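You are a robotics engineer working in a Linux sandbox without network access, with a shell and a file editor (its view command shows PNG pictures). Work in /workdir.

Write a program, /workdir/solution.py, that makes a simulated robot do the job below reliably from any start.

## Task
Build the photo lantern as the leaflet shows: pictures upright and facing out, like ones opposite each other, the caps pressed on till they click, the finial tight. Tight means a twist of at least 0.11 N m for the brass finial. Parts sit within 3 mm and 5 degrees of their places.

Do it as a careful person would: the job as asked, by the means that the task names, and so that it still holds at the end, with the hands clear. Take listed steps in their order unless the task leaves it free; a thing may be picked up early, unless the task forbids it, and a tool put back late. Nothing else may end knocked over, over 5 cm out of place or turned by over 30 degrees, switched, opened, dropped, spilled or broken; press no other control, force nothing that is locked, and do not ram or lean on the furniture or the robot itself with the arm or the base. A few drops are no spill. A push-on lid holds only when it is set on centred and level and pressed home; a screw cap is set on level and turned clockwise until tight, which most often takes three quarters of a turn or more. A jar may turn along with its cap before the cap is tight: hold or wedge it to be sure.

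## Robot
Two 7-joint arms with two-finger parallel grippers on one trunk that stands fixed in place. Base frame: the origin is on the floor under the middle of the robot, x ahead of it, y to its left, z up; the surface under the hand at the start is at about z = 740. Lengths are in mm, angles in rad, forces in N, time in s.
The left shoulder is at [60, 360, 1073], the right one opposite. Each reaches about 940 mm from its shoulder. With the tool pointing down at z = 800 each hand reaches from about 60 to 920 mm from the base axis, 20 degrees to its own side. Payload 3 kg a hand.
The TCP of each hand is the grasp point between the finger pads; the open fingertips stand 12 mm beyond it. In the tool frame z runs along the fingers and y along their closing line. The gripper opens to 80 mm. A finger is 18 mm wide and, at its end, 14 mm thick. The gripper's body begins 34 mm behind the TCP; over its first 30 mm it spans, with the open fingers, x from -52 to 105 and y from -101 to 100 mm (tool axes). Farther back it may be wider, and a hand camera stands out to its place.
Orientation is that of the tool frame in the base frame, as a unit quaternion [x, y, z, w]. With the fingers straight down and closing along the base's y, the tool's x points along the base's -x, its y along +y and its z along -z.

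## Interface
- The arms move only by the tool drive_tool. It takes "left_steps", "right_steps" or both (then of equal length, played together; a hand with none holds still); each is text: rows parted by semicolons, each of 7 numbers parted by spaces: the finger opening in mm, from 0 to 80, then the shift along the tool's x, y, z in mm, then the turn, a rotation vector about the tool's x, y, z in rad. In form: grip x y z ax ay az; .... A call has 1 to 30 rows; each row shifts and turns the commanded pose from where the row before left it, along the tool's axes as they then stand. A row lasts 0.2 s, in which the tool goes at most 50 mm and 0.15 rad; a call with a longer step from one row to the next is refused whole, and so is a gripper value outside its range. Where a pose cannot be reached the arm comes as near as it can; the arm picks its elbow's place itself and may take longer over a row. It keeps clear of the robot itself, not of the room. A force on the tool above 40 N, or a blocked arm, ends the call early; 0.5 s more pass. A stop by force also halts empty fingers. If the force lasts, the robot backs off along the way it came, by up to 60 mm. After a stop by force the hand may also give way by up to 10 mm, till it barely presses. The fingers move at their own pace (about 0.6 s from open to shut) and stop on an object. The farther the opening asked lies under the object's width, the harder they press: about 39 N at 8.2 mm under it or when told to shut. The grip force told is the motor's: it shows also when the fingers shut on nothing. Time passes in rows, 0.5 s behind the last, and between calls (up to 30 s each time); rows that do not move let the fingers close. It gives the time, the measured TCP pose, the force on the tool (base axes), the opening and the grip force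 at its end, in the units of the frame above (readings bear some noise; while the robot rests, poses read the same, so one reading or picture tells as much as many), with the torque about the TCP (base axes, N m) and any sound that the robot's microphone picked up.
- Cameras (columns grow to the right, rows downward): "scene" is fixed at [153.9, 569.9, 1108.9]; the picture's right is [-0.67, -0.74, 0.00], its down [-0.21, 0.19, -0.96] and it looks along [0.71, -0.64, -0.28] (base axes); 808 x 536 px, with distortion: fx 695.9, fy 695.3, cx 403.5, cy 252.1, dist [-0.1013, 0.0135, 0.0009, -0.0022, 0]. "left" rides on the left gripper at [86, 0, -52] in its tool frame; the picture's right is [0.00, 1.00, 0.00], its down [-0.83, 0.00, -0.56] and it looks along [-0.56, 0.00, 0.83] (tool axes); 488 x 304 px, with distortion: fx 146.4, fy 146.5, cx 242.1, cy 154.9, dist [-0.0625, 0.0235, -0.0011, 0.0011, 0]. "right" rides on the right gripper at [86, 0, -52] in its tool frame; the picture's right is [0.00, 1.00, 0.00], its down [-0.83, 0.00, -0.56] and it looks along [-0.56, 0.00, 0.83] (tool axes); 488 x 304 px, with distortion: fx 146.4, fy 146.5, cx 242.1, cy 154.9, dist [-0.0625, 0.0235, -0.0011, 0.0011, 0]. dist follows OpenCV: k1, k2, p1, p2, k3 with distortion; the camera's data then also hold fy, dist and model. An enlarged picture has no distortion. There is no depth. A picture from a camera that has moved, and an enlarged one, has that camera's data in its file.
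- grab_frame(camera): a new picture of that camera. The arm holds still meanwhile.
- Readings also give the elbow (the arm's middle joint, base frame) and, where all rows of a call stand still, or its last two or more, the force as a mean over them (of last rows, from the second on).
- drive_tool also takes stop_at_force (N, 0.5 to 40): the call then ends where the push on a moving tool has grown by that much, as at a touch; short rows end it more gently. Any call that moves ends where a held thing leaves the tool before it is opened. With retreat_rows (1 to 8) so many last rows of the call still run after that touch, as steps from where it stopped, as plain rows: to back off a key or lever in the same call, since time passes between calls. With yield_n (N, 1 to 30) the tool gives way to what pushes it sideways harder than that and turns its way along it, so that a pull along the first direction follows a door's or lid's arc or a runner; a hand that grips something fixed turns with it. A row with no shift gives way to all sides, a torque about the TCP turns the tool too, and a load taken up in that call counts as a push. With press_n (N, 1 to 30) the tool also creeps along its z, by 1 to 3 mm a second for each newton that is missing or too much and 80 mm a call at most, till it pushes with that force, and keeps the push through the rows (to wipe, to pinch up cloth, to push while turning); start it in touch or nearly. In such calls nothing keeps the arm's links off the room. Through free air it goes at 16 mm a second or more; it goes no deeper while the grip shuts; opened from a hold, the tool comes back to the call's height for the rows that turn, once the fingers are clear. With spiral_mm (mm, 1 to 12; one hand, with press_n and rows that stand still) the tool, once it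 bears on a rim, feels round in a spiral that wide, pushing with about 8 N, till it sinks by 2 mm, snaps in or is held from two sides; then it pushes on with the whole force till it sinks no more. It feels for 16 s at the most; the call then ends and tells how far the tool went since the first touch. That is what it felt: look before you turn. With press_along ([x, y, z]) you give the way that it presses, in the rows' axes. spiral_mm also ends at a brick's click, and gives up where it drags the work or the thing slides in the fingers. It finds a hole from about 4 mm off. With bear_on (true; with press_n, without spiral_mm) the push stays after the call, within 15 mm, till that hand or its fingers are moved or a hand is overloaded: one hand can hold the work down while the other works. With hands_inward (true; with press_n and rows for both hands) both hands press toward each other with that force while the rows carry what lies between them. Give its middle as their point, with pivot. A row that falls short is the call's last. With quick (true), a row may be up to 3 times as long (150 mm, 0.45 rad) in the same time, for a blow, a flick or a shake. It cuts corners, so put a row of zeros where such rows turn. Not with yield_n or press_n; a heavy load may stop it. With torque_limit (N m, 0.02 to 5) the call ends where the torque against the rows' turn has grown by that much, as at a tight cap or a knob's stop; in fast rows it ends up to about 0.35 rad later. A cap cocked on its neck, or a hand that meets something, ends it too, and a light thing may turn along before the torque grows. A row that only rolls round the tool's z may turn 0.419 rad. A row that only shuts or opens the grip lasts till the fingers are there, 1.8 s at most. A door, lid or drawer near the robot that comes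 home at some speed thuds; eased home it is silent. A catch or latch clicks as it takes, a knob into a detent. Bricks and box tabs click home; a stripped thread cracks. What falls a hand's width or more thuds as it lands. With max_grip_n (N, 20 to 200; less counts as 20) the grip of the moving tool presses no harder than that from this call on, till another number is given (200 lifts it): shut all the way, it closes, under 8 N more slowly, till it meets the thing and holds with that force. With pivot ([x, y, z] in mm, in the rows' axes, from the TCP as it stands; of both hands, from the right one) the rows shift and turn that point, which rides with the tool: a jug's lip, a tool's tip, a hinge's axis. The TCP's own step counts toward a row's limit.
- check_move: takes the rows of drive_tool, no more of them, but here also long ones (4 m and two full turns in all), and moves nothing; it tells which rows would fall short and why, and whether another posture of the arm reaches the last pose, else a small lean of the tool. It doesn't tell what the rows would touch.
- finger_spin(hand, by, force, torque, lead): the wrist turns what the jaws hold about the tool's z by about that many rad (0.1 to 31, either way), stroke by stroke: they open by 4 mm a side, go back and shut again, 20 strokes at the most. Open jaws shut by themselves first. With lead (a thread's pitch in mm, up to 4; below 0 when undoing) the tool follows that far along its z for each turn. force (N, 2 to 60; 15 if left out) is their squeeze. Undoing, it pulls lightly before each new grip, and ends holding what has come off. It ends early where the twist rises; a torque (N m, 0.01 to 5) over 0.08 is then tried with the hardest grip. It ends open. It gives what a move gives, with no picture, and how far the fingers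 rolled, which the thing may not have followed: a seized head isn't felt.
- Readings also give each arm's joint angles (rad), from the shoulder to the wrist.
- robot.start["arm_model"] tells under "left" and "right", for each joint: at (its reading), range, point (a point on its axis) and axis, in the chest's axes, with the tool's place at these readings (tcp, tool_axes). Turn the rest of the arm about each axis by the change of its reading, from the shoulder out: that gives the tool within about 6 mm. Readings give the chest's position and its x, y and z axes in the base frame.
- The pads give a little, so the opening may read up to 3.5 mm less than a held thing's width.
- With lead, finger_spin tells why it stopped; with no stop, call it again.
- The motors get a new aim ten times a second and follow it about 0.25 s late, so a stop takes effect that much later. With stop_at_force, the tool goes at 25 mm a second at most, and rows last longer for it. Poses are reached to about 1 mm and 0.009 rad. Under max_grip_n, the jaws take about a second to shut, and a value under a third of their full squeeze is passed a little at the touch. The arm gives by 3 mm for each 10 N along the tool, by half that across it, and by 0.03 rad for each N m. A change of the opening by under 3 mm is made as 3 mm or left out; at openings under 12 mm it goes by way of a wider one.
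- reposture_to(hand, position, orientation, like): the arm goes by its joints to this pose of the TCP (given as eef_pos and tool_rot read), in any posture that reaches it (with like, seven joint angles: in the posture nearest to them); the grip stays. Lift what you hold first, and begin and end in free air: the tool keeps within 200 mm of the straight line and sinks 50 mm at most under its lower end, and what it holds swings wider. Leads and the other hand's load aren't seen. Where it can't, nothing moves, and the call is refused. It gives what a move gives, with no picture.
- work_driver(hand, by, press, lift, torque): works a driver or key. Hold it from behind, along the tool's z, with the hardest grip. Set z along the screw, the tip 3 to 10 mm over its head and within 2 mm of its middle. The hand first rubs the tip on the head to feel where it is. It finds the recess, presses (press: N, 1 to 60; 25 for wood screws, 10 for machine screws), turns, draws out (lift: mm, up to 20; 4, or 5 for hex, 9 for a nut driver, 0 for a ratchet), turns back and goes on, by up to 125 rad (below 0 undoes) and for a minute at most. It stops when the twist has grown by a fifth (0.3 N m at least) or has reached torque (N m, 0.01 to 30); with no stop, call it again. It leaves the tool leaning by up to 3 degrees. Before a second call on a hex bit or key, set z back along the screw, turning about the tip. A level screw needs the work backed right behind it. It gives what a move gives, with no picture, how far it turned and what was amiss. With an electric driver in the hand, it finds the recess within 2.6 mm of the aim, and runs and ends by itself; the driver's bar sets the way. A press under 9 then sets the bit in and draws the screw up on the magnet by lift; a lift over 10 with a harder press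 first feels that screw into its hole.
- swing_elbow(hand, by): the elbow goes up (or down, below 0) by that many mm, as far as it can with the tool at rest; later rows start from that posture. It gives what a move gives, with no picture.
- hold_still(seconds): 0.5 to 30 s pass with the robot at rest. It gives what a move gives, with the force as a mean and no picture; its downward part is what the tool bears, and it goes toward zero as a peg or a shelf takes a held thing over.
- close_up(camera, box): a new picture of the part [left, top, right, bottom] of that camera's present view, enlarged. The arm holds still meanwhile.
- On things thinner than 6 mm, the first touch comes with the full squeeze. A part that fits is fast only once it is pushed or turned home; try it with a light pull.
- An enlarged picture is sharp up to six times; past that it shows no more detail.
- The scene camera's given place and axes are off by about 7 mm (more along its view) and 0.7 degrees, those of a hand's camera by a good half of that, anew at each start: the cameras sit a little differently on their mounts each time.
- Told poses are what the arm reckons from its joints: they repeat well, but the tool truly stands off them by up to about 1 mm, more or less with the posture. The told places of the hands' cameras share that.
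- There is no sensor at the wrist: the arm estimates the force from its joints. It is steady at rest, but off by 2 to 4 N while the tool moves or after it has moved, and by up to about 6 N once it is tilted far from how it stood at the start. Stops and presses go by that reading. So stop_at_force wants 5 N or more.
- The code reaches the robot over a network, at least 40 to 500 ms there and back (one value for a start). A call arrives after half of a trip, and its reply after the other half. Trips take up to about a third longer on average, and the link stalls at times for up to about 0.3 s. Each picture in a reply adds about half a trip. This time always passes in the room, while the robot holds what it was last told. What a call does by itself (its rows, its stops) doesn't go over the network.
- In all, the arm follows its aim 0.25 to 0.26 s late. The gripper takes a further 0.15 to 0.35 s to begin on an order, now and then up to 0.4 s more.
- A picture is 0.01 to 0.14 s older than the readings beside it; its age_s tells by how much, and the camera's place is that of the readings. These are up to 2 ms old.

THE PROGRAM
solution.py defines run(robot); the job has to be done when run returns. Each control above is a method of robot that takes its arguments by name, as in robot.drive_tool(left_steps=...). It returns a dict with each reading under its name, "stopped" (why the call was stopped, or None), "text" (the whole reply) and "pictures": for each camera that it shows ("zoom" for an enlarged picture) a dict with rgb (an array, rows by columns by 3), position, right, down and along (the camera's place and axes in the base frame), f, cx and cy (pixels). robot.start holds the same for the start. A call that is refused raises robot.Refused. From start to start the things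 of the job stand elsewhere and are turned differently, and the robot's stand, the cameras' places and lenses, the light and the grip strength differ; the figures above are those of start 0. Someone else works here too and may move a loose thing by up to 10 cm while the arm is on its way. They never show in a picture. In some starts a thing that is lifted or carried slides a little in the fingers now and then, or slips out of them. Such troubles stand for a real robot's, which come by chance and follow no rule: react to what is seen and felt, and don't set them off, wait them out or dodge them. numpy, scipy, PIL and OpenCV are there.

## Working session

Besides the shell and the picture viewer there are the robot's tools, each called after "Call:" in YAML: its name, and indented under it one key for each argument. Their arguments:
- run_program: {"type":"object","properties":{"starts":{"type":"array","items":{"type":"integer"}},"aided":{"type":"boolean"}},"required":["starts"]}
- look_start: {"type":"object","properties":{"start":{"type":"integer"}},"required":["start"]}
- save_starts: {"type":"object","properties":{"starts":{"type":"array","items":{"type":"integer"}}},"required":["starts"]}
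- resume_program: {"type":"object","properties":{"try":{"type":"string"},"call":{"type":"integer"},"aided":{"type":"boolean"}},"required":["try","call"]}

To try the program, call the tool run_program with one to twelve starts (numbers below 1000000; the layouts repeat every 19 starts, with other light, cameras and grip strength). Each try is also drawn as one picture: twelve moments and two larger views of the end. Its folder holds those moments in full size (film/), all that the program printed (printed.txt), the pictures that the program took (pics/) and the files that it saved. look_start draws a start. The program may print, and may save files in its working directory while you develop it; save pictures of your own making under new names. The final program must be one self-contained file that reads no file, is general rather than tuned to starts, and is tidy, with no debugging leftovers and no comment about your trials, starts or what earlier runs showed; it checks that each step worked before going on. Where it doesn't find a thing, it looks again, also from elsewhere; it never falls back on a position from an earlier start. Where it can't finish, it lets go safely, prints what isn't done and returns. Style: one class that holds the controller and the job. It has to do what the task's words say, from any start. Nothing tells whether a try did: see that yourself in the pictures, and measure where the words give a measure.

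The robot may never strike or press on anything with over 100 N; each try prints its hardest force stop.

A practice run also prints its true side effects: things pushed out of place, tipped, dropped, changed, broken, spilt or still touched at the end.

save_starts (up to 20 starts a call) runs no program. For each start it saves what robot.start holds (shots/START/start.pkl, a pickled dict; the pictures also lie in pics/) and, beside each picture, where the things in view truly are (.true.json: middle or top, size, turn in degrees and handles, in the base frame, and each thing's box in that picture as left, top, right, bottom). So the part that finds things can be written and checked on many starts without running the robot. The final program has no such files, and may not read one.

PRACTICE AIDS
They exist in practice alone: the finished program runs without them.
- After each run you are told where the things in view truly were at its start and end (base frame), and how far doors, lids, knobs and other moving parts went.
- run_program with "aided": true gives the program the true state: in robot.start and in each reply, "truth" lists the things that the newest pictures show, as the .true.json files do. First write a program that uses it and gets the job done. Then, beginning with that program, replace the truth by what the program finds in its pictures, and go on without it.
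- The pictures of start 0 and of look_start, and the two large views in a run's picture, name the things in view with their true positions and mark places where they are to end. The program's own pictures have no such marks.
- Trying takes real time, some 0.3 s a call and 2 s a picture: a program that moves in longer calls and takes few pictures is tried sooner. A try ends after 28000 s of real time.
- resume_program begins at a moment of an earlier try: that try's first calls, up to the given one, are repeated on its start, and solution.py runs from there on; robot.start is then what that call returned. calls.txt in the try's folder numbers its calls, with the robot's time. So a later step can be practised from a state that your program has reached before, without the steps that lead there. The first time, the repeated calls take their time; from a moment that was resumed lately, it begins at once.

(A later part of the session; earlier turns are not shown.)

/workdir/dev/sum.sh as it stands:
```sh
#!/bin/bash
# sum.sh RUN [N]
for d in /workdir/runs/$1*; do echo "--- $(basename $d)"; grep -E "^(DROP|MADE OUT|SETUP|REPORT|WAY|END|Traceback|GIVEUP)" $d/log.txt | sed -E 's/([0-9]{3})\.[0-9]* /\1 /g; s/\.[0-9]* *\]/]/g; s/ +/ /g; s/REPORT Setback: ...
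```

Call:
run_program:
  starts: [164,172,176,177,178,179,180,181,182,183,184,185]

```text
start 164: the program ran to its end; ended at 4203 s after 2787 calls; force stops 0; side effects: ln shade on the floor; picture: runs/051_start164/film.png
truly, at the start (base frame, mm): lantern base middle [762.0, 5.0, 804.0], turned -74.0 degrees; battery tea light middle [648.0, 155.0, 760.0], turned -162.0 degrees; diffuser tube middle [649.0, 264.0, 775.0], turned 175.0 degrees; top frame middle [692.0, -301.0, 752.0], turned -89.0 degrees; lantern roof middle [741.0, -159.0, 766.0], turned -86.0 degrees; corner post middle [838.0, -151.0, 798.0], turned -93.0 degrees; dog picture pane middle [733.0, 291.0, 791.0], turned -82.0 degrees; corner post middle [836.0, -206.0, 798.0], turned -93.0 degrees; hills picture pane middle [748.0, 180.0, 791.0], turned -82.0 degrees; corner post middle [833.0, -262.0, 798.0], turned -93.0 degrees; dog picture pane middle [837.0, 191.0, 791.0], turned -82.0 degrees; corner post middle [830.0, -318.0, 798.0], turned -93.0 degrees; hills picture pane middle [822.0, 302.0, 791.0], turned -82.0 degrees; push cap middle [581.0, 91.0, 747.0], turned 175.0 degrees; push cap middle [618.0, 72.0, 747.0], turned 161.0 degrees; push cap middle [624.0, -13.0, 747.0], turned -147.0 degrees
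truly, at the end (base frame, mm): lantern base middle [762.0, 5.0, 804.0], turned -74.0 degrees; battery tea light middle [762.0, 5.0, 784.0], turned 85.0 degrees; diffuser tube middle [797.0, 1344.0, 28.0], turned 168.0 degrees; top frame middle [739.0, -56.0, 821.0], turned -102.0 degrees; lantern roof middle [727.0, -175.0, 766.0], turned -84.0 degrees; corner post middle [793.0, 60.0, 805.0], turned -75.0 degrees; dog picture pane middle [805.0, 16.0, 807.0], turned 106.0 degrees; corner post middle [731.0, -51.0, 805.0], turned 12.0 degrees; hills picture pane middle [774.0, -38.0, 807.0], turned 16.0 degrees; corner post middle [706.0, 36.0, 805.0], turned 15.0 degrees; dog picture pane middle [719.0, -8.0, 807.0], turned -74.0 degrees; corner post middle [817.0, -26.0, 805.0], turned 15.0 degrees; hills picture pane middle [750.0, 48.0, 807.0], turned -165.0 degrees; push cap middle [707.0, 36.0, 867.0], turned 176.0 degrees; push cap middle [793.0, 60.0, 867.0], turned -165.0 degrees; push cap middle [818.0, -26.0, 867.0], turned -161.0 degrees
gave up tube
gave up frame
gave up roof
gave up finial
The lantern is built.

start 172: the program ran to its end; ended at 2184 s after 1754 calls; force stops 0; side effects: none; picture: runs/051_start172/film.png
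truly, at the start (base frame, mm): lantern base middle [719.0, 31.0, 804.0], turned -91.0 degrees; battery tea light middle [605.0, 171.0, 760.0], turned -166.0 degrees; diffuser tube middle [651.0, 264.0, 775.0], turned -147.0 degrees; top frame middle [745.0, -329.0, 752.0], turned -99.0 degrees; lantern roof middle [724.0, -103.0, 766.0], turned -96.0 degrees; corner post middle [857.0, -5.0, 798.0], turned -81.0 degrees; dog picture pane middle [751.0, 344.0, 791.0], turned -88.0 degrees; corner post middle [866.0, -60.0, 798.0], turned -81.0 degrees; hills picture pane middle [755.0, 232.0, 791.0], turned -88.0 degrees; corner post middle [875.0, -115.0, 798.0], turned -81.0 degrees; dog picture pane middle [845.0, 235.0, 791.0], turned -88.0 degrees; corner post middle [884.0, -170.0, 798.0], turned -81.0 degrees; hills picture pane middle [841.0, 347.0, 791.0], turned -88.0 degrees; push cap middle [597.0, 77.0, 747.0], turned -161.0 degrees; push cap middle [597.0, 117.0, 747.0], turned 177.0 degrees; push cap middle [596.0, -10.0, 747.0], turned -177.0 degrees
truly, at the end (base frame, mm): lantern base middle [719.0, 31.0, 804.0], turned -91.0 degrees; battery tea light middle [719.0, 31.0, 784.0], turned 76.0 degrees; diffuser tube middle [719.0, 31.0, 799.0], turned -163.0 degrees; top frame middle [719.0, 32.0, 855.0], turned -91.0 degrees; lantern roof middle [719.0, 33.0, 878.0], turned -1.0 degrees; corner post middle [764.0, 76.0, 805.0], turned -91.0 degrees; dog picture pane middle [764.0, 31.0, 807.0], turned 89.0 degrees; corner post middle [674.0, 77.0, 805.0], turned -89.0 degrees; hills picture pane middle [719.0, 77.0, 807.0], turned 179.0 degrees; corner post middle [763.0, -14.0, 805.0], turned -2.0 degrees; dog picture pane middle [673.0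, 32.0, 807.0], turned -91.0 degrees; corner post middle [673.0, -13.0, 805.0], turned 0.0 degrees; hills picture pane middle [718.0, -13.0, 807.0], turned -1.0 degrees; push cap middle [674.0, 77.0, 867.0], turned 152.0 degrees; push cap middle [764.0, 76.0, 867.0], turned -170.0 degrees; push cap middle [673.0, -13.0, 867.0], turned -131.0 degrees
gave up finial
The lantern is built.

start 176: the program ran to its end; ended at 4462 s after 2393 calls; force stops 0; side effects: none; picture: runs/051_start176/film.png
truly, at the start (base frame, mm): lantern base middle [730.0, 14.0, 804.0], turned -66.0 degrees; battery tea light middle [624.0, 144.0, 760.0], turned -164.0 degrees; diffuser tube middle [658.0, 301.0, 775.0], turned -177.0 degrees; top frame middle [630.0, -258.0, 752.0], turned -86.0 degrees; lantern roof middle [768.0, -150.0, 766.0], turned -109.0 degrees; corner post middle [877.0, -114.0, 798.0], turned -91.0 degrees; dog picture pane middle [761.0, 325.0, 791.0], turned -97.0 degrees; corner post middle [876.0, -170.0, 798.0], turned -91.0 degrees; hills picture pane middle [748.0, 213.0, 791.0], turned -97.0 degrees; corner post middle [876.0, -226.0, 798.0], turned -91.0 degrees; dog picture pane middle [837.0, 203.0, 791.0], turned -97.0 degrees; corner post middle [875.0, -282.0, 798.0], turned -91.0 degrees; hills picture pane middle [851.0, 314.0, 791.0], turned -97.0 degrees; push cap middle [573.0, 28.0, 747.0], turned -179.0 degrees; push cap middle [582.0, 66.0, 747.0], turned -155.0 degrees; push cap middle [583.0, -8.0, 747.0], turned 160.0 degrees
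truly, at the end (base frame, mm): 
The lantern is built.

start 177: the program ran to its end; ended at 2214 s after 1604 calls; force stops 0; side effects: none; picture: runs/051_start177/film.png
truly, at the start (base frame, mm): lantern base middle [707.0, 35.0, 804.0], turned -97.0 degrees; battery tea light middle [680.0, 176.0, 760.0], turned -168.0 degrees; diffuser tube middle [671.0, 267.0, 775.0], turned -169.0 degrees; top frame middle [680.0, -286.0, 752.0], turned -99.0 degrees; lantern roof middle [721.0, -162.0, 766.0], turned -84.0 degrees; corner post middle [827.0, -78.0, 798.0], turned -84.0 degrees; dog picture pane middle [742.0, 308.0, 791.0], turned -89.0 degrees; corner post middle [833.0, -134.0, 798.0], turned -84.0 degrees; hills picture pane middle [745.0, 196.0, 791.0], turned -89.0 degrees; corner post middle [839.0, -190.0, 798.0], turned -84.0 degrees; dog picture pane middle [835.0, 198.0, 791.0], turned -89.0 degrees; corner post middle [845.0, -245.0, 798.0], turned -84.0 degrees; hills picture pane middle [832.0, 310.0, 791.0], turned -89.0 degrees; push cap middle [591.0, 82.0, 747.0], turned 161.0 degrees; push cap middle [596.0, 47.0, 747.0], turned 152.0 degrees; push cap middle [579.0, 4.0, 747.0], turned 161.0 degrees
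truly, at the end (base frame, mm): lantern base middle [705.0, 33.0, 804.0], turned -101.0 degrees; battery tea light middle [704.0, 33.0, 784.0], turned 125.0 degrees; diffuser tube middle [705.0, 33.0, 799.0], turned -167.0 degrees; top frame middle [705.0, 33.0, 855.0], turned -101.0 degrees; lantern roof middle [705.0, 33.0, 878.0], turned -101.0 degrees; corner post middle [757.0, 70.0, 805.0], turned -101.0 degrees; dog picture pane middle [749.0, 26.0, 807.0], turned 79.0 degrees; corner post middle [669.0, 86.0, 805.0], turned -10.0 degrees; hills picture pane middle [713.0, 78.0, 807.0], turned 169.0 degrees; corner post middle [652.0, -3.0, 805.0], turned -10.0 degrees; dog picture pane middle [660.0, 42.0, 807.0], turned -101.0 degrees; corner post middle [741.0, -19.0, 805.0], turned -10.0 degrees; hills picture pane middle [696.0, -11.0, 807.0], turned -10.0 degrees; push cap middle [757.0, 69.0, 867.0], turned 106.0 degrees; push cap middle [669.0, 86.0, 867.0], turned 157.0 degrees; push cap middle [740.0, -19.0, 867.0], turned -166.0 degrees
gave up cap
The lantern is built.

start 178: the program ran to its end; ended at 2559 s after 1833 calls; force stops 0; side effects: ln shade on the floor; picture: runs/051_start178/film.png
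truly, at the start (base frame, mm): lantern base middle [757.0, 31.0, 804.0], turned -109.0 degrees; battery tea light middle [637.0, 172.0, 760.0], turned 172.0 degrees; diffuser tube middle [626.0, 250.0, 775.0], turned -159.0 degrees; top frame middle [676.0, -264.0, 752.0], turned -92.0 degrees; lantern roof middle [734.0, -139.0, 766.0], turned -59.0 degrees; corner post middle [843.0, -149.0, 798.0], turned -93.0 degrees; dog picture pane middle [749.0, 326.0, 791.0], turned -80.0 degrees; corner post middle [840.0, -205.0, 798.0], turned -93.0 degrees; hills picture pane middle [770.0, 216.0, 791.0], turned -80.0 degrees; corner post middle [838.0, -261.0, 798.0], turned -93.0 degrees; dog picture pane middle [858.0, 232.0, 791.0], turned -80.0 degrees; corner post middle [835.0, -317.0, 798.0], turned -93.0 degrees; hills picture pane middle [838.0, 343.0, 791.0], turned -80.0 degrees; push cap middle [643.0, 106.0, 747.0], turned -171.0 degrees; push cap middle [602.0, 57.0, 747.0], turned 172.0 degrees; push cap middle [624.0, -15.0, 747.0], turned -172.0 degrees
truly, at the end (base frame, mm): lantern base middle [729.0, 53.0, 804.0], turned -104.0 degrees; battery tea light middle [729.0, 52.0, 784.0], turned 141.0 degrees; diffuser tube middle [948.0, 342.0, 28.0], turned 19.0 degrees; top frame middle [729.0, 53.0, 855.0], turned -104.0 degrees; lantern roof middle [728.0, 53.0, 878.0], turned -13.0 degrees; corner post middle [783.0, 86.0, 805.0], turned -105.0 degrees; dog picture pane middle [773.0, 42.0, 807.0], turned 77.0 degrees; corner post middle [695.0, 107.0, 805.0], turned -13.0 degrees; hills picture pane middle [740.0, 96.0, 807.0], turned 167.0 degrees; corner post middle [762.0, -1.0, 805.0], turned -103.0 degrees; dog picture pane middle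 [685.0, 63.0, 807.0], turned -103.0 degrees; corner post middle [675.0, 20.0, 805.0], turned -13.0 degrees; hills picture pane middle [719.0, 9.0, 807.0], turned -13.0 degrees; push cap middle [762.0, -2.0, 867.0], turned -170.0 degrees; push cap middle [783.0, 86.0, 867.0], turned 98.0 degrees; push cap middle [695.0, 107.0, 867.0], turned -170.0 degrees
gave up tube
The lantern is built.

start 179: the program ran to its end; ended at 1534 s after 1296 calls; force stops 0; side effects: none; picture: runs/051_start179/film.png
truly, at the start (base frame, mm): lantern base middle [753.0, 25.0, 804.0], turned -61.0 degrees; battery tea light middle [618.0, 186.0, 760.0], turned 171.0 degrees; diffuser tube middle [669.0, 280.0, 775.0], turned 166.0 degrees; top frame middle [685.0, -318.0, 752.0], turned -81.0 degrees; lantern roof middle [778.0, -160.0, 766.0], turned -92.0 degrees; corner post middle [908.0, -116.0, 798.0], turned -93.0 degrees; dog picture pane middle [747.0, 306.0, 791.0], turned -89.0 degrees; corner post middle [905.0, -172.0, 798.0], turned -93.0 degrees; hills picture pane middle [749.0, 194.0, 791.0], turned -89.0 degrees; corner post middle [902.0, -228.0, 798.0], turned -93.0 degrees; dog picture pane middle [839.0, 195.0, 791.0], turned -89.0 degrees; corner post middle [899.0, -284.0, 798.0], turned -93.0 degrees; hills picture pane middle [837.0, 307.0, 791.0], turned -89.0 degrees; push cap middle [615.0, 116.0, 747.0], turned 177.0 degrees; push cap middle [625.0, 45.0, 747.0], turned 152.0 degrees; push cap middle [600.0, -17.0, 747.0], turned -160.0 degrees
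truly, at the end (base frame, mm): lantern base middle [753.0, 25.0, 804.0], turned -61.0 degrees; battery tea light middle [754.0, 25.0, 784.0], turned -176.0 degrees; diffuser tube middle [754.0, 25.0, 799.0], turned 84.0 degrees; top frame middle [753.0, 26.0, 855.0], turned 29.0 degrees; lantern roof middle [753.0, 26.0, 878.0], turned -150.0 degrees; corner post middle [814.0, 9.0, 805.0], turned -60.0 degrees; dog picture pane middle [792.0, 48.0, 807.0], turned 119.0 degrees; corner post middle [770.0, 87.0, 805.0], turned -61.0 degrees; hills picture pane middle [731.0, 64.0, 807.0], turned -150.0 degrees; corner post middle [692.0, 42.0, 805.0], turned -61.0 degrees; dog picture pane middle [714.0, 3.0, 807.0], turned -61.0 degrees; corner post middle [736.0, -36.0, 805.0], turned -59.0 degrees; hills picture pane middle [775.0, -14.0, 807.0], turned 30.0 degrees; push cap middle [692.0, 42.0, 867.0], turned -175.0 degrees; push cap middle [770.0, 87.0, 867.0], turned 96.0 degrees; push cap middle [736.0, -36.0, 867.0], turned -120.0 degrees
The lantern is built.

start 180: the program ran to its end; ended at 1814 s after 1471 calls; force stops 0; side effects: none; picture: runs/051_start180/film.png
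truly, at the start (base frame, mm): lantern base middle [714.0, 14.0, 804.0], turned -75.0 degrees; battery tea light middle [700.0, 131.0, 760.0], turned 168.0 degrees; diffuser tube middle [676.0, 290.0, 775.0], turned 159.0 degrees; top frame middle [714.0, -313.0, 752.0], turned -77.0 degrees; lantern roof middle [723.0, -135.0, 766.0], turned -106.0 degrees; corner post middle [860.0, -112.0, 798.0], turned -90.0 degrees; dog picture pane middle [764.0, 341.0, 791.0], turned -93.0 degrees; corner post middle [860.0, -168.0, 798.0], turned -90.0 degrees; hills picture pane middle [757.0, 229.0, 791.0], turned -93.0 degrees; corner post middle [860.0, -224.0, 798.0], turned -90.0 degrees; dog picture pane middle [847.0, 224.0, 791.0], turned -93.0 degrees; corner post middle [860.0, -280.0, 798.0], turned -90.0 degrees; hills picture pane middle [853.0, 336.0, 791.0], turned -93.0 degrees; push cap middle [599.0, 117.0, 747.0], turned 158.0 degrees; push cap middle [594.0, 26.0, 747.0], turned -172.0 degrees; push cap middle [594.0, 80.0, 747.0], turned -168.0 degrees
truly, at the end (base frame, mm): lantern base middle [714.0, 14.0, 804.0], turned -75.0 degrees; battery tea light middle [714.0, 14.0, 784.0], turned -151.0 degrees; diffuser tube middle [714.0, 14.0, 799.0], turned -64.0 degrees; top frame middle [714.0, 14.0, 855.0], turned -75.0 degrees; lantern roof middle [714.0, 14.0, 878.0], turned -74.0 degrees; corner post middle [683.0, -42.0, 805.0], turned -75.0 degrees; dog picture pane middle [758.0, 25.0, 807.0], turned 105.0 degrees; corner post middle [659.0, 45.0, 805.0], turned -74.0 degrees; hills picture pane middle [726.0, -30.0, 807.0], turned 15.0 degrees; corner post middle [746.0, 69.0, 805.0], turned -76.0 degrees; dog picture pane middle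 [672.0, 2.0, 807.0], turned -75.0 degrees; corner post middle [770.0, -18.0, 805.0], turned -76.0 degrees; hills picture pane middle [703.0, 57.0, 807.0], turned -165.0 degrees; push cap middle [746.0, 69.0, 867.0], turned -33.0 degrees; push cap middle [769.0, -18.0, 867.0], turned 173.0 degrees; push cap middle [659.0, 46.0, 867.0], turned -166.0 degrees
The lantern is built.

start 181: the program ran to its end; ended at 1994 s after 1594 calls; force stops 0; side effects: none; picture: runs/051_start181/film.png
truly, at the start (base frame, mm): lantern base middle [710.0, 24.0, 804.0], turned -75.0 degrees; battery tea light middle [631.0, 158.0, 760.0], turned 150.0 degrees; diffuser tube middle [647.0, 237.0, 775.0], turned 152.0 degrees; top frame middle [664.0, -265.0, 752.0], turned -72.0 degrees; lantern roof middle [707.0, -122.0, 766.0], turned -82.0 degrees; corner post middle [848.0, -137.0, 798.0], turned -97.0 degrees; dog picture pane middle [739.0, 309.0, 791.0], turned -90.0 degrees; corner post middle [841.0, -192.0, 798.0], turned -97.0 degrees; hills picture pane middle [740.0, 197.0, 791.0], turned -90.0 degrees; corner post middle [835.0, -248.0, 798.0], turned -97.0 degrees; dog picture pane middle [830.0, 198.0, 791.0], turned -90.0 degrees; corner post middle [828.0, -304.0, 798.0], turned -97.0 degrees; hills picture pane middle [829.0, 310.0, 791.0], turned -90.0 degrees; push cap middle [588.0, 96.0, 747.0], turned 179.0 degrees; push cap middle [596.0, 63.0, 747.0], turned 163.0 degrees; push cap middle [584.0, -5.0, 747.0], turned -158.0 degrees
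truly, at the end (base frame, mm): lantern base middle [709.0, 25.0, 804.0], turned -75.0 degrees; battery tea light middle [710.0, 24.0, 784.0], turned 34.0 degrees; diffuser tube middle [710.0, 24.0, 799.0], turned -4.0 degrees; top frame middle [709.0, 24.0, 855.0], turned -75.0 degrees; lantern roof middle [709.0, 24.0, 878.0], turned -75.0 degrees; corner post middle [677.0, -31.0, 805.0], turned -75.0 degrees; dog picture pane middle [753.0, 37.0, 807.0], turned 105.0 degrees; corner post middle [765.0, -7.0, 805.0], turned -75.0 degrees; hills picture pane middle [721.0, -19.0, 807.0], turned 15.0 degrees; corner post middle [741.0, 80.0, 805.0], turned -165.0 degrees; dog picture pane middle [666.0, 13.0, 807.0], turned -75.0 degrees; corner post middle [654.0, 57.0, 805.0], turned -75.0 degrees; hills picture pane middle [737.0, 173.0, 791.0], turned -89.0 degrees; push cap middle [741.0, 80.0, 867.0], turned -154.0 degrees; push cap middle [654.0, 56.0, 867.0], turned 103.0 degrees; push cap middle [677.0, -30.0, 867.0], turned -113.0 degrees
gave up hills
The lantern is built.

start 182: the program ran to its end; ended at 1725 s after 1272 calls; force stops 0; side effects: none; picture: runs/051_start182/film.png
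truly, at the start (base frame, mm): lantern base middle [720.0, 21.0, 804.0], turned -108.0 degrees; battery tea light middle [676.0, 150.0, 760.0], turned -154.0 degrees; diffuser tube middle [615.0, 251.0, 775.0], turned -164.0 degrees; top frame middle [690.0, -321.0, 752.0], turned -63.0 degrees; lantern roof middle [723.0, -132.0, 766.0], turned -85.0 degrees; corner post middle [863.0, -152.0, 798.0], turned -101.0 degrees; dog picture pane middle [764.0, 296.0, 791.0], turned -92.0 degrees; corner post middle [853.0, -207.0, 798.0], turned -101.0 degrees; hills picture pane middle [760.0, 184.0, 791.0], turned -92.0 degrees; corner post middle [842.0, -262.0, 798.0], turned -101.0 degrees; dog picture pane middle [850.0, 181.0, 791.0], turned -92.0 degrees; corner post middle [831.0, -317.0, 798.0], turned -101.0 degrees; hills picture pane middle [854.0, 293.0, 791.0], turned -92.0 degrees; push cap middle [615.0, 79.0, 747.0], turned -174.0 degrees; push cap middle [586.0, 30.0, 747.0], turned 167.0 degrees; push cap middle [599.0, -8.0, 747.0], turned -175.0 degrees
truly, at the end (base frame, mm): lantern base middle [720.0, 22.0, 804.0], turned -108.0 degrees; battery tea light middle [721.0, 21.0, 784.0], turned -173.0 degrees; diffuser tube middle [720.0, 22.0, 799.0], turned -140.0 degrees; top frame middle [720.0, 21.0, 855.0], turned -19.0 degrees; lantern roof middle [720.0, 21.0, 878.0], turned -109.0 degrees; corner post middle [777.0, 50.0, 805.0], turned -110.0 degrees; dog picture pane middle [763.0, 7.0, 807.0], turned 71.0 degrees; corner post middle [663.0, -7.0, 805.0], turned -19.0 degrees; hills picture pane middle [735.0, 65.0, 807.0], turned 162.0 degrees; corner post middle [692.0, 79.0, 805.0], turned -107.0 degrees; dog picture pane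 middle [678.0, 35.0, 807.0], turned -109.0 degrees; corner post middle [749.0, -35.0, 805.0], turned -108.0 degrees; hills picture pane middle [706.0, -21.0, 807.0], turned -18.0 degrees; push cap middle [692.0, 78.0, 867.0], turned 152.0 degrees; push cap middle [777.0, 50.0, 867.0], turned -167.0 degrees; push cap middle [663.0, -7.0, 867.0], turned 97.0 degrees
The lantern is built.

start 183: the program ran to its end; ended at 1516 s after 1113 calls; force stops 0; side effects: none; picture: runs/051_start183/film.png
truly, at the start (base frame, mm): lantern base middle [762.0, 5.0, 804.0], turned -74.0 degrees; battery tea light middle [648.0, 155.0, 760.0], turned -162.0 degrees; diffuser tube middle [649.0, 264.0, 775.0], turned 175.0 degrees; top frame middle [692.0, -301.0, 752.0], turned -89.0 degrees; lantern roof middle [741.0, -159.0, 766.0], turned -86.0 degrees; corner post middle [838.0, -151.0, 798.0], turned -93.0 degrees; dog picture pane middle [733.0, 291.0, 791.0], turned -82.0 degrees; corner post middle [836.0, -206.0, 798.0], turned -93.0 degrees; hills picture pane middle [748.0, 180.0, 791.0], turned -82.0 degrees; corner post middle [833.0, -262.0, 798.0], turned -93.0 degrees; dog picture pane middle [837.0, 191.0, 791.0], turned -82.0 degrees; corner post middle [830.0, -318.0, 798.0], turned -93.0 degrees; hills picture pane middle [822.0, 302.0, 791.0], turned -82.0 degrees; push cap middle [581.0, 91.0, 747.0], turned 175.0 degrees; push cap middle [618.0, 72.0, 747.0], turned 161.0 degrees; push cap middle [624.0, -13.0, 747.0], turned -147.0 degrees
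truly, at the end (base frame, mm): 
gave up frame
Not built in: 4 cap, 1 roof, 1 finial.

start 184: the program ran to its end; ended at 5165 s after 2861 calls; force stops 0; side effects: none; picture: runs/051_start184/film.png
truly, at the start (base frame, mm): lantern base middle [708.0, 31.0, 804.0], turned -92.0 degrees; battery tea light middle [609.0, 181.0, 760.0], turned 166.0 degrees; diffuser tube middle [655.0, 266.0, 775.0], turned 161.0 degrees; top frame middle [717.0, -324.0, 752.0], turned -63.0 degrees; lantern roof middle [718.0, -104.0, 766.0], turned -76.0 degrees; corner post middle [846.0, -90.0, 798.0], turned -89.0 degrees; dog picture pane middle [743.0, 301.0, 791.0], turned -88.0 degrees; corner post middle [847.0, -146.0, 798.0], turned -89.0 degrees; hills picture pane middle [746.0, 189.0, 791.0], turned -88.0 degrees; corner post middle [848.0, -202.0, 798.0], turned -89.0 degrees; dog picture pane middle [836.0, 191.0, 791.0], turned -88.0 degrees; corner post middle [848.0, -258.0, 798.0], turned -89.0 degrees; hills picture pane middle [833.0, 303.0, 791.0], turned -88.0 degrees; push cap middle [670.0, 194.0, 747.0], turned 150.0 degrees; push cap middle [597.0, 100.0, 747.0], turned 141.0 degrees; push cap middle [583.0, 33.0, 747.0], turned 167.0 degrees
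truly, at the end (base frame, mm): lantern base middle [708.0, 31.0, 804.0], turned -92.0 degrees; battery tea light middle [708.0, 31.0, 784.0], turned 180.0 degrees; diffuser tube middle [708.0, 31.0, 799.0], turned -17.0 degrees; top frame middle [734.0, -113.0, 744.0], turned -6.0 degrees; lantern roof middle [707.0, 35.0, 860.0], turned -99.0 degrees; corner post middle [754.0, 74.0, 805.0], turned -95.0 degrees; dog picture pane middle [752.0, 29.0, 807.0], turned 88.0 degrees; corner post middle [661.0, -13.0, 805.0], turned -4.0 degrees; hills picture pane middle [706.0, -15.0, 807.0], turned -2.0 degrees; corner post middle [664.0, 78.0, 805.0], turned 0.0 degrees; dog picture pane middle [663.0, 32.0, 807.0], turned -92.0 degrees; corner post middle [751.0, -16.0, 805.0], turned -1.0 degrees; hills picture pane middle [710.0, 77.0, 807.0], turned 178.0 degrees; push cap middle [661.0, -13.0, 867.0], turned 133.0 degrees; push cap middle [754.0, 74.0, 867.0], turned 141.0 degrees; push cap middle [664.0, 77.0, 867.0], turned 135.0 degrees
gave up frame
gave up roof
gave up finial
The lantern is built.

start 185: the program ran to its end; ended at 4668 s after 2297 calls; force stops 0; side effects: none; picture: runs/051_start185/film.png
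truly, at the start (base frame, mm): lantern base middle [737.0, 7.0, 804.0], turned -88.0 degrees; battery tea light middle [648.0, 144.0, 760.0], turned -170.0 degrees; diffuser tube middle [607.0, 237.0, 775.0], turned -166.0 degrees; top frame middle [725.0, -311.0, 752.0], turned -62.0 degrees; lantern roof middle [777.0, -163.0, 766.0], turned -97.0 degrees; corner post middle [866.0, -10.0, 798.0], turned -83.0 degrees; dog picture pane middle [727.0, 260.0, 791.0], turned -90.0 degrees; corner post middle [873.0, -65.0, 798.0], turned -83.0 degrees; hills picture pane middle [728.0, 148.0, 791.0], turned -90.0 degrees; corner post middle [879.0, -121.0, 798.0], turned -83.0 degrees; dog picture pane middle [818.0, 148.0, 791.0], turned -90.0 degrees; corner post middle [886.0, -177.0, 798.0], turned -83.0 degrees; hills picture pane middle [817.0, 260.0, 791.0], turned -90.0 degrees; push cap middle [574.0, -1.0, 747.0], turned 171.0 degrees; push cap middle [629.0, 36.0, 747.0], turned 161.0 degrees; push cap middle [626.0, 82.0, 747.0], turned -151.0 degrees
truly, at the end (base frame, mm): lantern base middle [737.0, 7.0, 804.0], turned -88.0 degrees; battery tea light middle [738.0, 7.0, 784.0], turned 117.0 degrees; diffuser tube middle [738.0, 7.0, 799.0], turned -100.0 degrees; top frame middle [781.0, -166.0, 757.0], turned -10.0 degrees; lantern roof middle [781.0, -166.0, 766.0], turned -100.0 degrees; corner post middle [781.0, 53.0, 805.0], turned -88.0 degrees; dog picture pane middle [782.0, 8.0, 807.0], turned 92.0 degrees; corner post middle [691.0, 50.0, 805.0], turned -88.0 degrees; hills picture pane middle [739.0, -38.0, 807.0], turned 2.0 degrees; corner post middle [694.0, -39.0, 805.0], turned 1.0 degrees; dog picture pane middle [692.0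, 5.0, 807.0], turned -88.0 degrees; corner post middle [784.0, -37.0, 805.0], turned 2.0 degrees; hills picture pane middle [736.0, 51.0, 807.0], turned -178.0 degrees; push cap middle [691.0, 51.0, 867.0], turned 174.0 degrees; push cap middle [783.0, -37.0, 867.0], turned -141.0 degrees; push cap middle [781.0, 53.0, 867.0], turned -168.0 degrees
gave up frame
gave up roof
Not built in: 1 finial.
```

```bash
cd /workdir/dev && for s in 164 172 177 178 181 183; do ./sum.sh 051_start$s 200 | grep -v "SETUP none" | cut -c1-130 | awk 'NR<=34'; done
```

```text
--- 051_start164
DROP light 2 of 11
the light has slipped out. #104
SAW light at [670 153 760] #134 light [671 153 760] lean 0 head 154 sup 0.75 fit31
DROP tube 12 of 14
the tube has slipped out. #185
the tube is not in the lantern. #213
SAW tube at [762 5.08 799 ] #242 None
SAW tube at [912 260 768] #271 None
SAW tube at [763 5.87 820] #302 None
no tube stands ready to be taken. #339
SAW tube at [580 424 768] #386 None
SAW tube at [598 296 768] #418 None
SAW tube at [894 78. 768] #428 None
SAW tube at [762 5.31 820] #438 None
SAW tube at [912 158 768] #467 None
SAW tube at [886 166 768] #477 None
SAW tube at [596 430 768] #507 None
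SAW tube at [572 460 768] #517 None
no tube stands ready to be taken. #517
SAW tube at [580 424 768] #562 None
SAW tube at [762 5.2 821] #594 None
SAW tube at [918 328 768] #643 None
SAW tube at [896 308 768] #653 None
SAW tube at [934 344 768] #663 None
SAW tube at [564 438 768] #673 None
SAW tube at [574 458 768] #683 None
no tube stands ready to be taken. #683
SAW tube at [572 426 768] #728 None
SAW tube at [888 78. 768] #760 None
SAW tube at [912 82. 768] #770 None
SAW tube at [761 5.23 821] #780 None
SAW tube at [902 244 768] #809 None
SAW tube at [918 260 768] #819 None
--- 051_start172
DROP light 9 of 11
the light has slipped out. #104
the light is not in the lantern. #131
SAW light at [717 31.41 784] #160 None
SAW light at [622 -54. 754] #187 light [617 -53.7 760] lean 0 head 168 sup 0.75 fit33
DROP tube 2 of 13
the tube has slipped out. #246
SAW tube at [641 264 775] #277 tube [641 263 775] lean 0 head 162 sup 0.81 fit46
DROP frame 4 of 16
the frame has slipped out. #734
SAW frame at [ 741 -301 751] #766 frame [ 741 -302 751] lean 3 head -99 sup 0.85 fit119
DROP roof 6 of 10
the roof has slipped out. #1009
SAW roof at [721 -23.49 919 ] #1042 None
SAW roof at [ 644 -100 759] #1070 roof [ 647 -102 759] lean 127 head -156 sup 0.70 fit158
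SETUP roof left cost 15.0 yaw -156 tilt -55 at [ 637 -107 755] > yaw -90 tilt 45 at [650 220 790] lean 27 None
SAW roof at [650 222 783] #1111 roof [649 221 767] lean 0 head 46 sup 0.82 fit160
the finial is not where it was. #1162
SAW finial at [ 624 -131 753 ] #1191 finial [ 624 -130 753] lean 1 head -142 sup 0.73 fit173
DROP finial 11 of 13
the finial has slipped out. #1202
the finial is not in the lantern. #1234
SAW finial at [718 30.51 909] #1263 None
SAW finial at [ 802 -160 749] #1290 None
SAW finial at [ 640 -160 752] #1322 None
SAW finial at [718 31.35 911] #1334 None
no finial stands ready to be taken. #1371
SAW finial at [ 804 -160 749] #1417 None
SAW finial at [ 640 -158 752] #1449 None
SAW finial at [718 31.29 911 ] #1461 None
no finial stands ready to be taken. #1498
SAW finial at [ 804 -160 749] #1544 None
SAW finial at [ 642 -158 752] #1576 None
--- 051_start177
DROP light 0 of 9
the light has slipped out. #104
SAW light at [686 175 760] #134 light [687 175 760] lean 0 head 158 sup 0.74 fit31
SETUP light left cost 53.3 yaw 38 tilt 20 at [687 175 757] > yaw -0 tilt 20 at [620 180 756] lean 0 None
SAW light at [619 180 760] #160 light [620 180 760] lean 0 head 139 sup 0.75 fit33
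DROP tube 1 of 12
the tube has slipped out. #221
SAW tube at [646 142 768] #269 tube [636 137 768] lean 90 head -10 sup 0.89 fit48
SETUP tube right cost 12.0 yaw 170 tilt -50 at [616 141 767] > yaw 0 tilt 40 at [610 140 795] lean 180 None
SAW tube at [609 139 775 ] #315 tube [611 139 775] lean 0 head 45 sup 0.84 fit50
DROP frame 0 of 15
the frame has slipped out. #749
SAW frame at [ 680 -285 752] #780 frame [ 680 -284 751] lean 0 head 55 sup 0.91 fit120
DROP cap 10 of 12
the cap has slipped out. #877
the cap is not in the lantern. #907
SAW cap at [745 -14.54 868] #937 None
SAW cap at [586 -4. 747] #987 cap [578 4.79 747] lean 0 head 111 sup 0.71 fit140
SAW cap at [ 626 -102 747] #997 cap [ 637 -113 754 ] lean 8 head -168 sup 0.54 fit140
the cap met something over its seat. #1142
the cap met something over its seat. #1263
the cap met something over its seat. #1297
the cap had to be set down. #1327
SAW cap at [ 658 -114 747] #1375 None
SAW cap at [703 33.43 867] #1409 None
no cap stands ready to be taken. #1446
GIVEUP cap
DROP roof 2 of 12
the roof has slipped out. #1476
SAW roof at [ 719 -162 766] #1506 roof [ 719 -162 766] lean 0 head 84 sup 0.80 fit201
SAW finial at [ 646 -110 753] #1560 finial [ 646 -110 753] lean 1 head 165 sup 0.69 fit211
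REPORT The lantern is built. #1604
END real 3853 cpu 417
--- 051_start178
DROP light 6 of 11
the light has slipped out. #103
SAW light at [665 90.21 760] #134 light [665 90.22 759] lean 0 head -175 sup 0.75 fit29
DROP tube 1 of 13
the tube has slipped out. #189
SAW tube at [611 258 774] #220 tube [611 258 775] lean 0 head -80 sup 0.81 fit42
the tube has slipped out. #229
SAW tube at [580 424 767] #277 None
SAW tube at [900 272 767] #309 None
SAW tube at [928 290 767] #319 None
SAW tube at [756 31.43 820 ] #329 None
SAW tube at [678 394 767] #358 None
SAW tube at [594 446 767] #368 None
SAW tube at [562 410 774] #398 None
SAW tube at [572 458 767] #408 None
no tube stands ready to be taken. #408
SAW tube at [964 374 767] #454 None
SAW tube at [932 296 767] #485 None
SAW tube at [932 242 767] #495 None
SAW tube at [756 31.27 820] #505 None
SAW tube at [594 446 767] #534 None
SAW tube at [590 468 767] #544 None
SAW tube at [964 416 767] #575 None
SAW tube at [562 436 767] #585 None
no tube stands ready to be taken. #585
SAW tube at [934 394 767] #631 None
SAW tube at [912 282 767] #662 None
SAW tube at [930 296 767] #672 None
SAW tube at [756 31.27 820] #682 None
SAW tube at [806 338 767] #711 None
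SAW tube at [580 412 767] #741 None
SAW tube at [658 388 767] #751 None
SAW tube at [570 432 767] #761 None
--- 051_start181
DROP light 0 of 10
the light has slipped out. #104
SAW light at [649 154 760] #136 light [649 154 759] lean 0 head 146 sup 0.75 fit32
DROP tube 4 of 12
the tube has slipped out. #195
SAW tube at [630 104 767] #243 tube [620 110 768 ] lean 90 head -59 sup 0.87 fit46
SETUP tube left cost 12.8 yaw -59 tilt 30 at [610 127 768] > yaw -120 tilt -60 at [630 220 794] lean 180 None
SAW tube at [630 219 775 ] #280 tube [630 220 775 ] lean 0 head 28 sup 0.82 fit48
the hills met something over its seat. #693
the hills had to be set down. #724
SAW hills at [848 294 770] #776 hills [853 300 756] lean 111 head 1 sup 0.79 fit140
SETUP hills left cost 39.7 yaw 0 tilt -1 at [828 299 783 ] > yaw -120 tilt 20 at [656 298 755] lean 90 None
SAW hills at [640 269 744] #809 hills [639 268 740] lean 90 head -120 sup 0.76 fit142
SETUP hills left cost 7.5 yaw -120 tilt -50 at [631 253 756 ] > yaw 1 tilt 40 at [720 195 807] lean 90 rack
SAW hills at [737 195 791 ] #950 hills [736 196 790] lean 0 head -47 sup 0.83 fit164
the hills met something over its seat. #973
the hills had to be set down. #1003
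SAW hills at [737 182 790] #1037 hills [736 183 790] lean 0 head -45 sup 0.83 fit171
the hills met something over its seat. #1060
GIVEUP hills
the hills had to be set down. #1090
DROP frame 4 of 14
the frame has slipped out. #1121
SAW frame at [ 665 -265 751] #1151 frame [ 665 -264 752] lean 0 head 54 sup 0.86 fit181
DROP roof 3 of 10
the roof has slipped out. #1431
SAW roof at [ 674 -131 766] #1463 roof [ 674 -131 768] lean 3 head -8 sup 0.75 fit235
DROP finial 1 of 13
the finial has slipped out. #1518
SAW finial at [ 623 -158 752] #1548 finial [ 623 -158 753] lean 1 head 157 sup 0.70 fit250
REPORT The lantern is built. #1594
END real 3270 cpu 329
--- 051_start183
the light is not where it was. #99
SAW light at [596 121 759] #129 light [596 122 759] lean 0 head 109 sup 0.76 fit31
DROP light 1 of 11
the light has slipped out. #139
SAW light at [595 128 759] #170 light [596 129 759] lean 0 head 156 sup 0.75 fit34
DROP tube 12 of 14
the tube has slipped out. #226
the tube is not in the lantern. #254
SAW tube at [763 6.03 797] #283 None
SAW tube at [648 138 767] #312 tube [636 140 767 ] lean 90 head -44 sup 0.85 fit50
SETUP tube right cost 12.3 yaw 136 tilt -50 at [621 154 767] > yaw 0 tilt 40 at [650 140 794] lean 180 None
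SAW tube at [650 139 774 ] #355 tube [649 141 775] lean 0 head 52 sup 0.81 fit52
DROP frame 8 of 15
the frame has slipped out. #797
SAW frame at [ 750 -156 743] #846 frame [ 741 -155 756] lean 0 head 64 sup 0.82 fit125
SETUP options relocate:5 122/136/136 shift_lantern:13 133/133/135
SETUP clear roof right [ 751 -156 765 ] > [650 140 783]
the roof is not where it was. #849
SAW frame at [ 750 -156 743] #895 frame [ 741 -155 756] lean 0 head 61 sup 0.83 fit128
SETUP options relocate:5 122/136/136 shift_lantern:13 133/133/135
SETUP clear roof right [ 751 -156 765] > [650 140 783]
the roof is not where it was. #900
SAW frame at [ 750 -156 743] #948 frame [ 741 -155 756] lean 0 head 58 sup 0.77 fit133
SETUP options relocate:5 122/136/136 shift_lantern:13 133/133/135
SETUP clear roof right [ 751 -156 765] > [650 140 783]
the roof is not where it was. #951
SAW frame at [ 750 -156 743] #997 frame [ 741 -155 755] lean 0 head 31 sup 0.82 fit136
SETUP options relocate:5 122/135/136 shift_lantern:13 133/133/135
SETUP clear roof right [ 751 -156 765] > [650 140 783]
the roof is not where it was. #1000
SAW frame at [ 750 -156 743] #1046 frame [ 741 -155 756] lean 0 head 34 sup 0.83 fit139
SETUP options relocate:5 122/135/136 shift_lantern:12 133/135/135
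SETUP lantern [-22.5 38.97 0] []
```

```bash
cd /workdir/dev && for s in 176 184 185 164; do ./sum.sh 051_start$s 400 | grep -v "SETUP none" | cut -c1-130 | grep -A26 "DROP frame" | sed "1i == $s"; done; ./sum.sh 051_start176 400 | grep -v "SETUP none" | cut -c1-130 | tail -32
```

```text
== 176
DROP frame 3 of 16
the frame has slipped out. #2003
SAW frame at [ 630 -257 751] #2033 frame [ 629 -257 752] lean 0 head 28 sup 0.86 fit159
DROP roof 2 of 12
the roof has slipped out. #2271
SAW roof at [ 768 -150 765] #2304 roof [ 767 -150 766] lean 0 head 81 sup 0.70 fit197
REPORT The lantern is built. #2393
END real 5765 cpu 988
== 184
DROP frame 13 of 15
the frame has slipped out. #678
the frame is not in the lantern. #709
SAW frame at [708 30.74 855] #738 None
SAW frame at [ 718 -314 743] #765 None
SAW frame at [778 376 743] #799 None
SAW frame at [830 -26. 743] #812 None
SAW frame at [707 32.08 854] #825 None
SAW frame at [782 16. 743] #855 None
SAW frame at [854 -34. 743] #868 None
SAW frame at [890 -48. 743] #898 None
SAW frame at [782 -78. 743] #908 None
no frame stands ready to be taken. #908
SAW frame at [ 718 -314 743] #955 None
SAW frame at [778 378 743] #989 None
SAW frame at [830 -26. 743] #1002 None
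SAW frame at [705 31.51 855 ] #1015 None
SAW frame at [782 16. 743] #1045 None
SAW frame at [854 -34. 743] #1058 None
SAW frame at [888 -50. 743] #1088 None
SAW frame at [780 -78. 743] #1098 None
no frame stands ready to be taken. #1098
SAW frame at [ 718 -314 743] #1145 None
SAW frame at [778 376 743] #1179 None
SAW frame at [830 -26. 743] #1192 None
SAW frame at [706 31.69 855] #1205 None
SAW frame at [782 16. 743] #1235 None
== 185
DROP frame 8 of 14
the frame has slipped out. #910
SAW frame at [ 788 -158 743] #960 frame [ 772 -152 761] lean 13 head 84 sup 0.88 fit118
the hand does not get down to the frame. #966
SAW frame at [ 790 -158 743] #1015 frame [ 773 -154 761] lean 12 head 81 sup 0.86 fit121
the hand does not get down to the frame. #1022
SAW frame at [ 782 -165 752 ] #1053 frame [ 778 -166 757] lean 0 head 114 sup 0.84 fit123
the hand does not get down to the frame. #1057
SAW frame at [ 784 -166 743] #1106 frame [ 779 -166 757] lean 0 head 100 sup 0.85 fit125
SETUP options relocate:2 113/114 shift_lantern:1 129
SETUP clear roof right [ 785 -167 766] > [610 -60. 783]
the roof is not where it was. #1109
SAW frame at [ 783 -165 752] #1138 frame [ 779 -166 757] lean 0 head 107 sup 0.86 fit127
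the hand does not get down to the frame. #1144
GIVEUP frame
the cap is not where it was. #1218
SAW cap at [673 99.55 747] #1251 cap [674 99.77 747] lean 0 head 109 sup 0.76 fit141
SAW roof at [ 696 -136 759] #1418 None
SAW roof at [548 180 759] #1452 None
SAW roof at [ 534 -184 759] #1464 None
SAW roof at [737 7.59 879] #1476 None
SAW roof at [718 104 759] #1505 None
SAW roof at [ 698 -196 759] #1517 None
SAW roof at [ 690 -160 759] #1545 None
SAW roof at [ 542 -250 759] #1555 None
no roof stands ready to be taken. #1555
SAW roof at [ 788 -166 766] #1583 None
== 164
DROP frame 13 of 15
the frame has slipped out. #1285
the frame is not in the lantern. #1335
SAW frame at [761 5.72 855] #1382 None
SAW frame at [ 770 -300 744] #1409 None
SAW frame at [ 702 -296 744] #1441 None
SAW frame at [760 364 744] #1453 None
SAW frame at [762 5.03 855] #1463 None
SAW frame at [ 892 -184 744] #1490 None
SAW frame at [742 436 744] #1502 None
SAW frame at [842 -94. 744] #1530 None
SAW frame at [796 -98. 744] #1540 None
no frame stands ready to be taken. #1540
SAW frame at [ 770 -298 744] #1587 None
SAW frame at [ 702 -296 744] #1619 None
SAW frame at [760 362 744] #1631 None
SAW frame at [762 4.67 855] #1641 None
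SAW frame at [ 894 -184 744] #1668 None
SAW frame at [740 436 744] #1680 None
SAW frame at [852 -92. 744] #1708 None
SAW frame at [ 806 -100 744] #1718 None
no frame stands ready to be taken. #1718
SAW frame at [ 770 -298 744] #1765 None
SAW frame at [ 702 -296 744] #1797 None
SAW frame at [760 366 744] #1809 None
SAW frame at [762 4.71 855] #1819 None
SAW frame at [ 894 -184 744] #1846 None
SAW tube at [720 452 767] #1169 tube [704 443 767] lean 89 head 3 sup 0.77 fit62
SETUP tube left cost 51.0 yaw -87 tilt -20 at [704 443 767] > yaw 30 tilt -20 at [640 330 767] lean 89 None
SAW tube at [641 330 772] #1195 tube [635 326 768] lean 90 head -60 sup 0.87 fit64
SETUP tube left cost 31.9 yaw -60 tilt 0 at [625 344 767] > yaw -120 tilt 0 at [640 330 767] lean 90 None
SAW tube at [630 312 768] #1221 tube [632 310 768] lean 90 head -121 sup 0.84 fit66
SETUP tube left cost 6.7 yaw -121 tilt -50 at [621 293 768] > yaw 60 tilt 40 at [640 330 794] lean 0 None
SAW tube at [640 330 775 ] #1255 tube [640 330 775] lean 0 head 36 sup 0.82 fit68
the post has slipped out. #1346
SAW post at [880 -62. 748] #1402 post [868 -60.58 756] lean 80 head -95 sup 0.68 fit87
SETUP post right cost 66.3 yaw 65 tilt 20 at [866 -78.98 761] > yaw 0 tilt 20 at [ 770 -320 757] lean 84 None
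the hand does not get down to the post. #1488
SAW post at [868 -60.48 756] #1520 post [868 -60.61 756] lean 80 head -95 sup 0.67 fit104
SETUP post right cost 66.9 yaw 62 tilt 30 at [865 -78.93 761] > yaw 60 tilt 30 at [ 750 -260 758] lean 84 None
the post has slipped out. #1531
SAW post at [865 -61.45 902] #1564 None
SAW post at [804 -60. 748] #1593 post [802 -63.09 749] lean 90 head -153 sup 0.76 fit108
SETUP post right cost 60.0 yaw 57 tilt 0 at [770 -81.47 753] > yaw 60 tilt 0 at [ 770 -320 752] lean 90 None
SAW post at [ 801 -300 751] #1618 post [ 792 -283 749] lean 90 head -120 sup 0.79 fit110
SETUP post right cost 34.8 yaw 60 tilt 5 at [ 778 -305 754] > yaw 30 tilt 5 at [ 770 -320 753] lean 90 None
SAW post at [ 792 -307 749] #1642 post [ 792 -307 749] lean 90 head -150 sup 0.73 fit112
SETUP post right cost 7.2 yaw 30 tilt 30 at [ 770 -320 756] > yaw 120 tilt -60 at [ 770 -320 811] lean 0 None
SAW post at [ 774 -325 786] #1680 post [ 774 -325 786] lean 0 head 120 sup 0.70 fit114
the frame has slipped out. #1961
SAW frame at [ 629 -257 751] #1993 frame [ 629 -257 752] lean 0 head 40 sup 0.88 fit156
DROP frame 3 of 16
the frame has slipped out. #2003
SAW frame at [ 630 -257 751] #2033 frame [ 629 -257 752] lean 0 head 28 sup 0.86 fit159
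DROP roof 2 of 12
the roof has slipped out. #2271
SAW roof at [ 768 -150 765] #2304 roof [ 767 -150 766] lean 0 head 81 sup 0.70 fit197
REPORT The lantern is built. #2393
END real 5765 cpu 988
```

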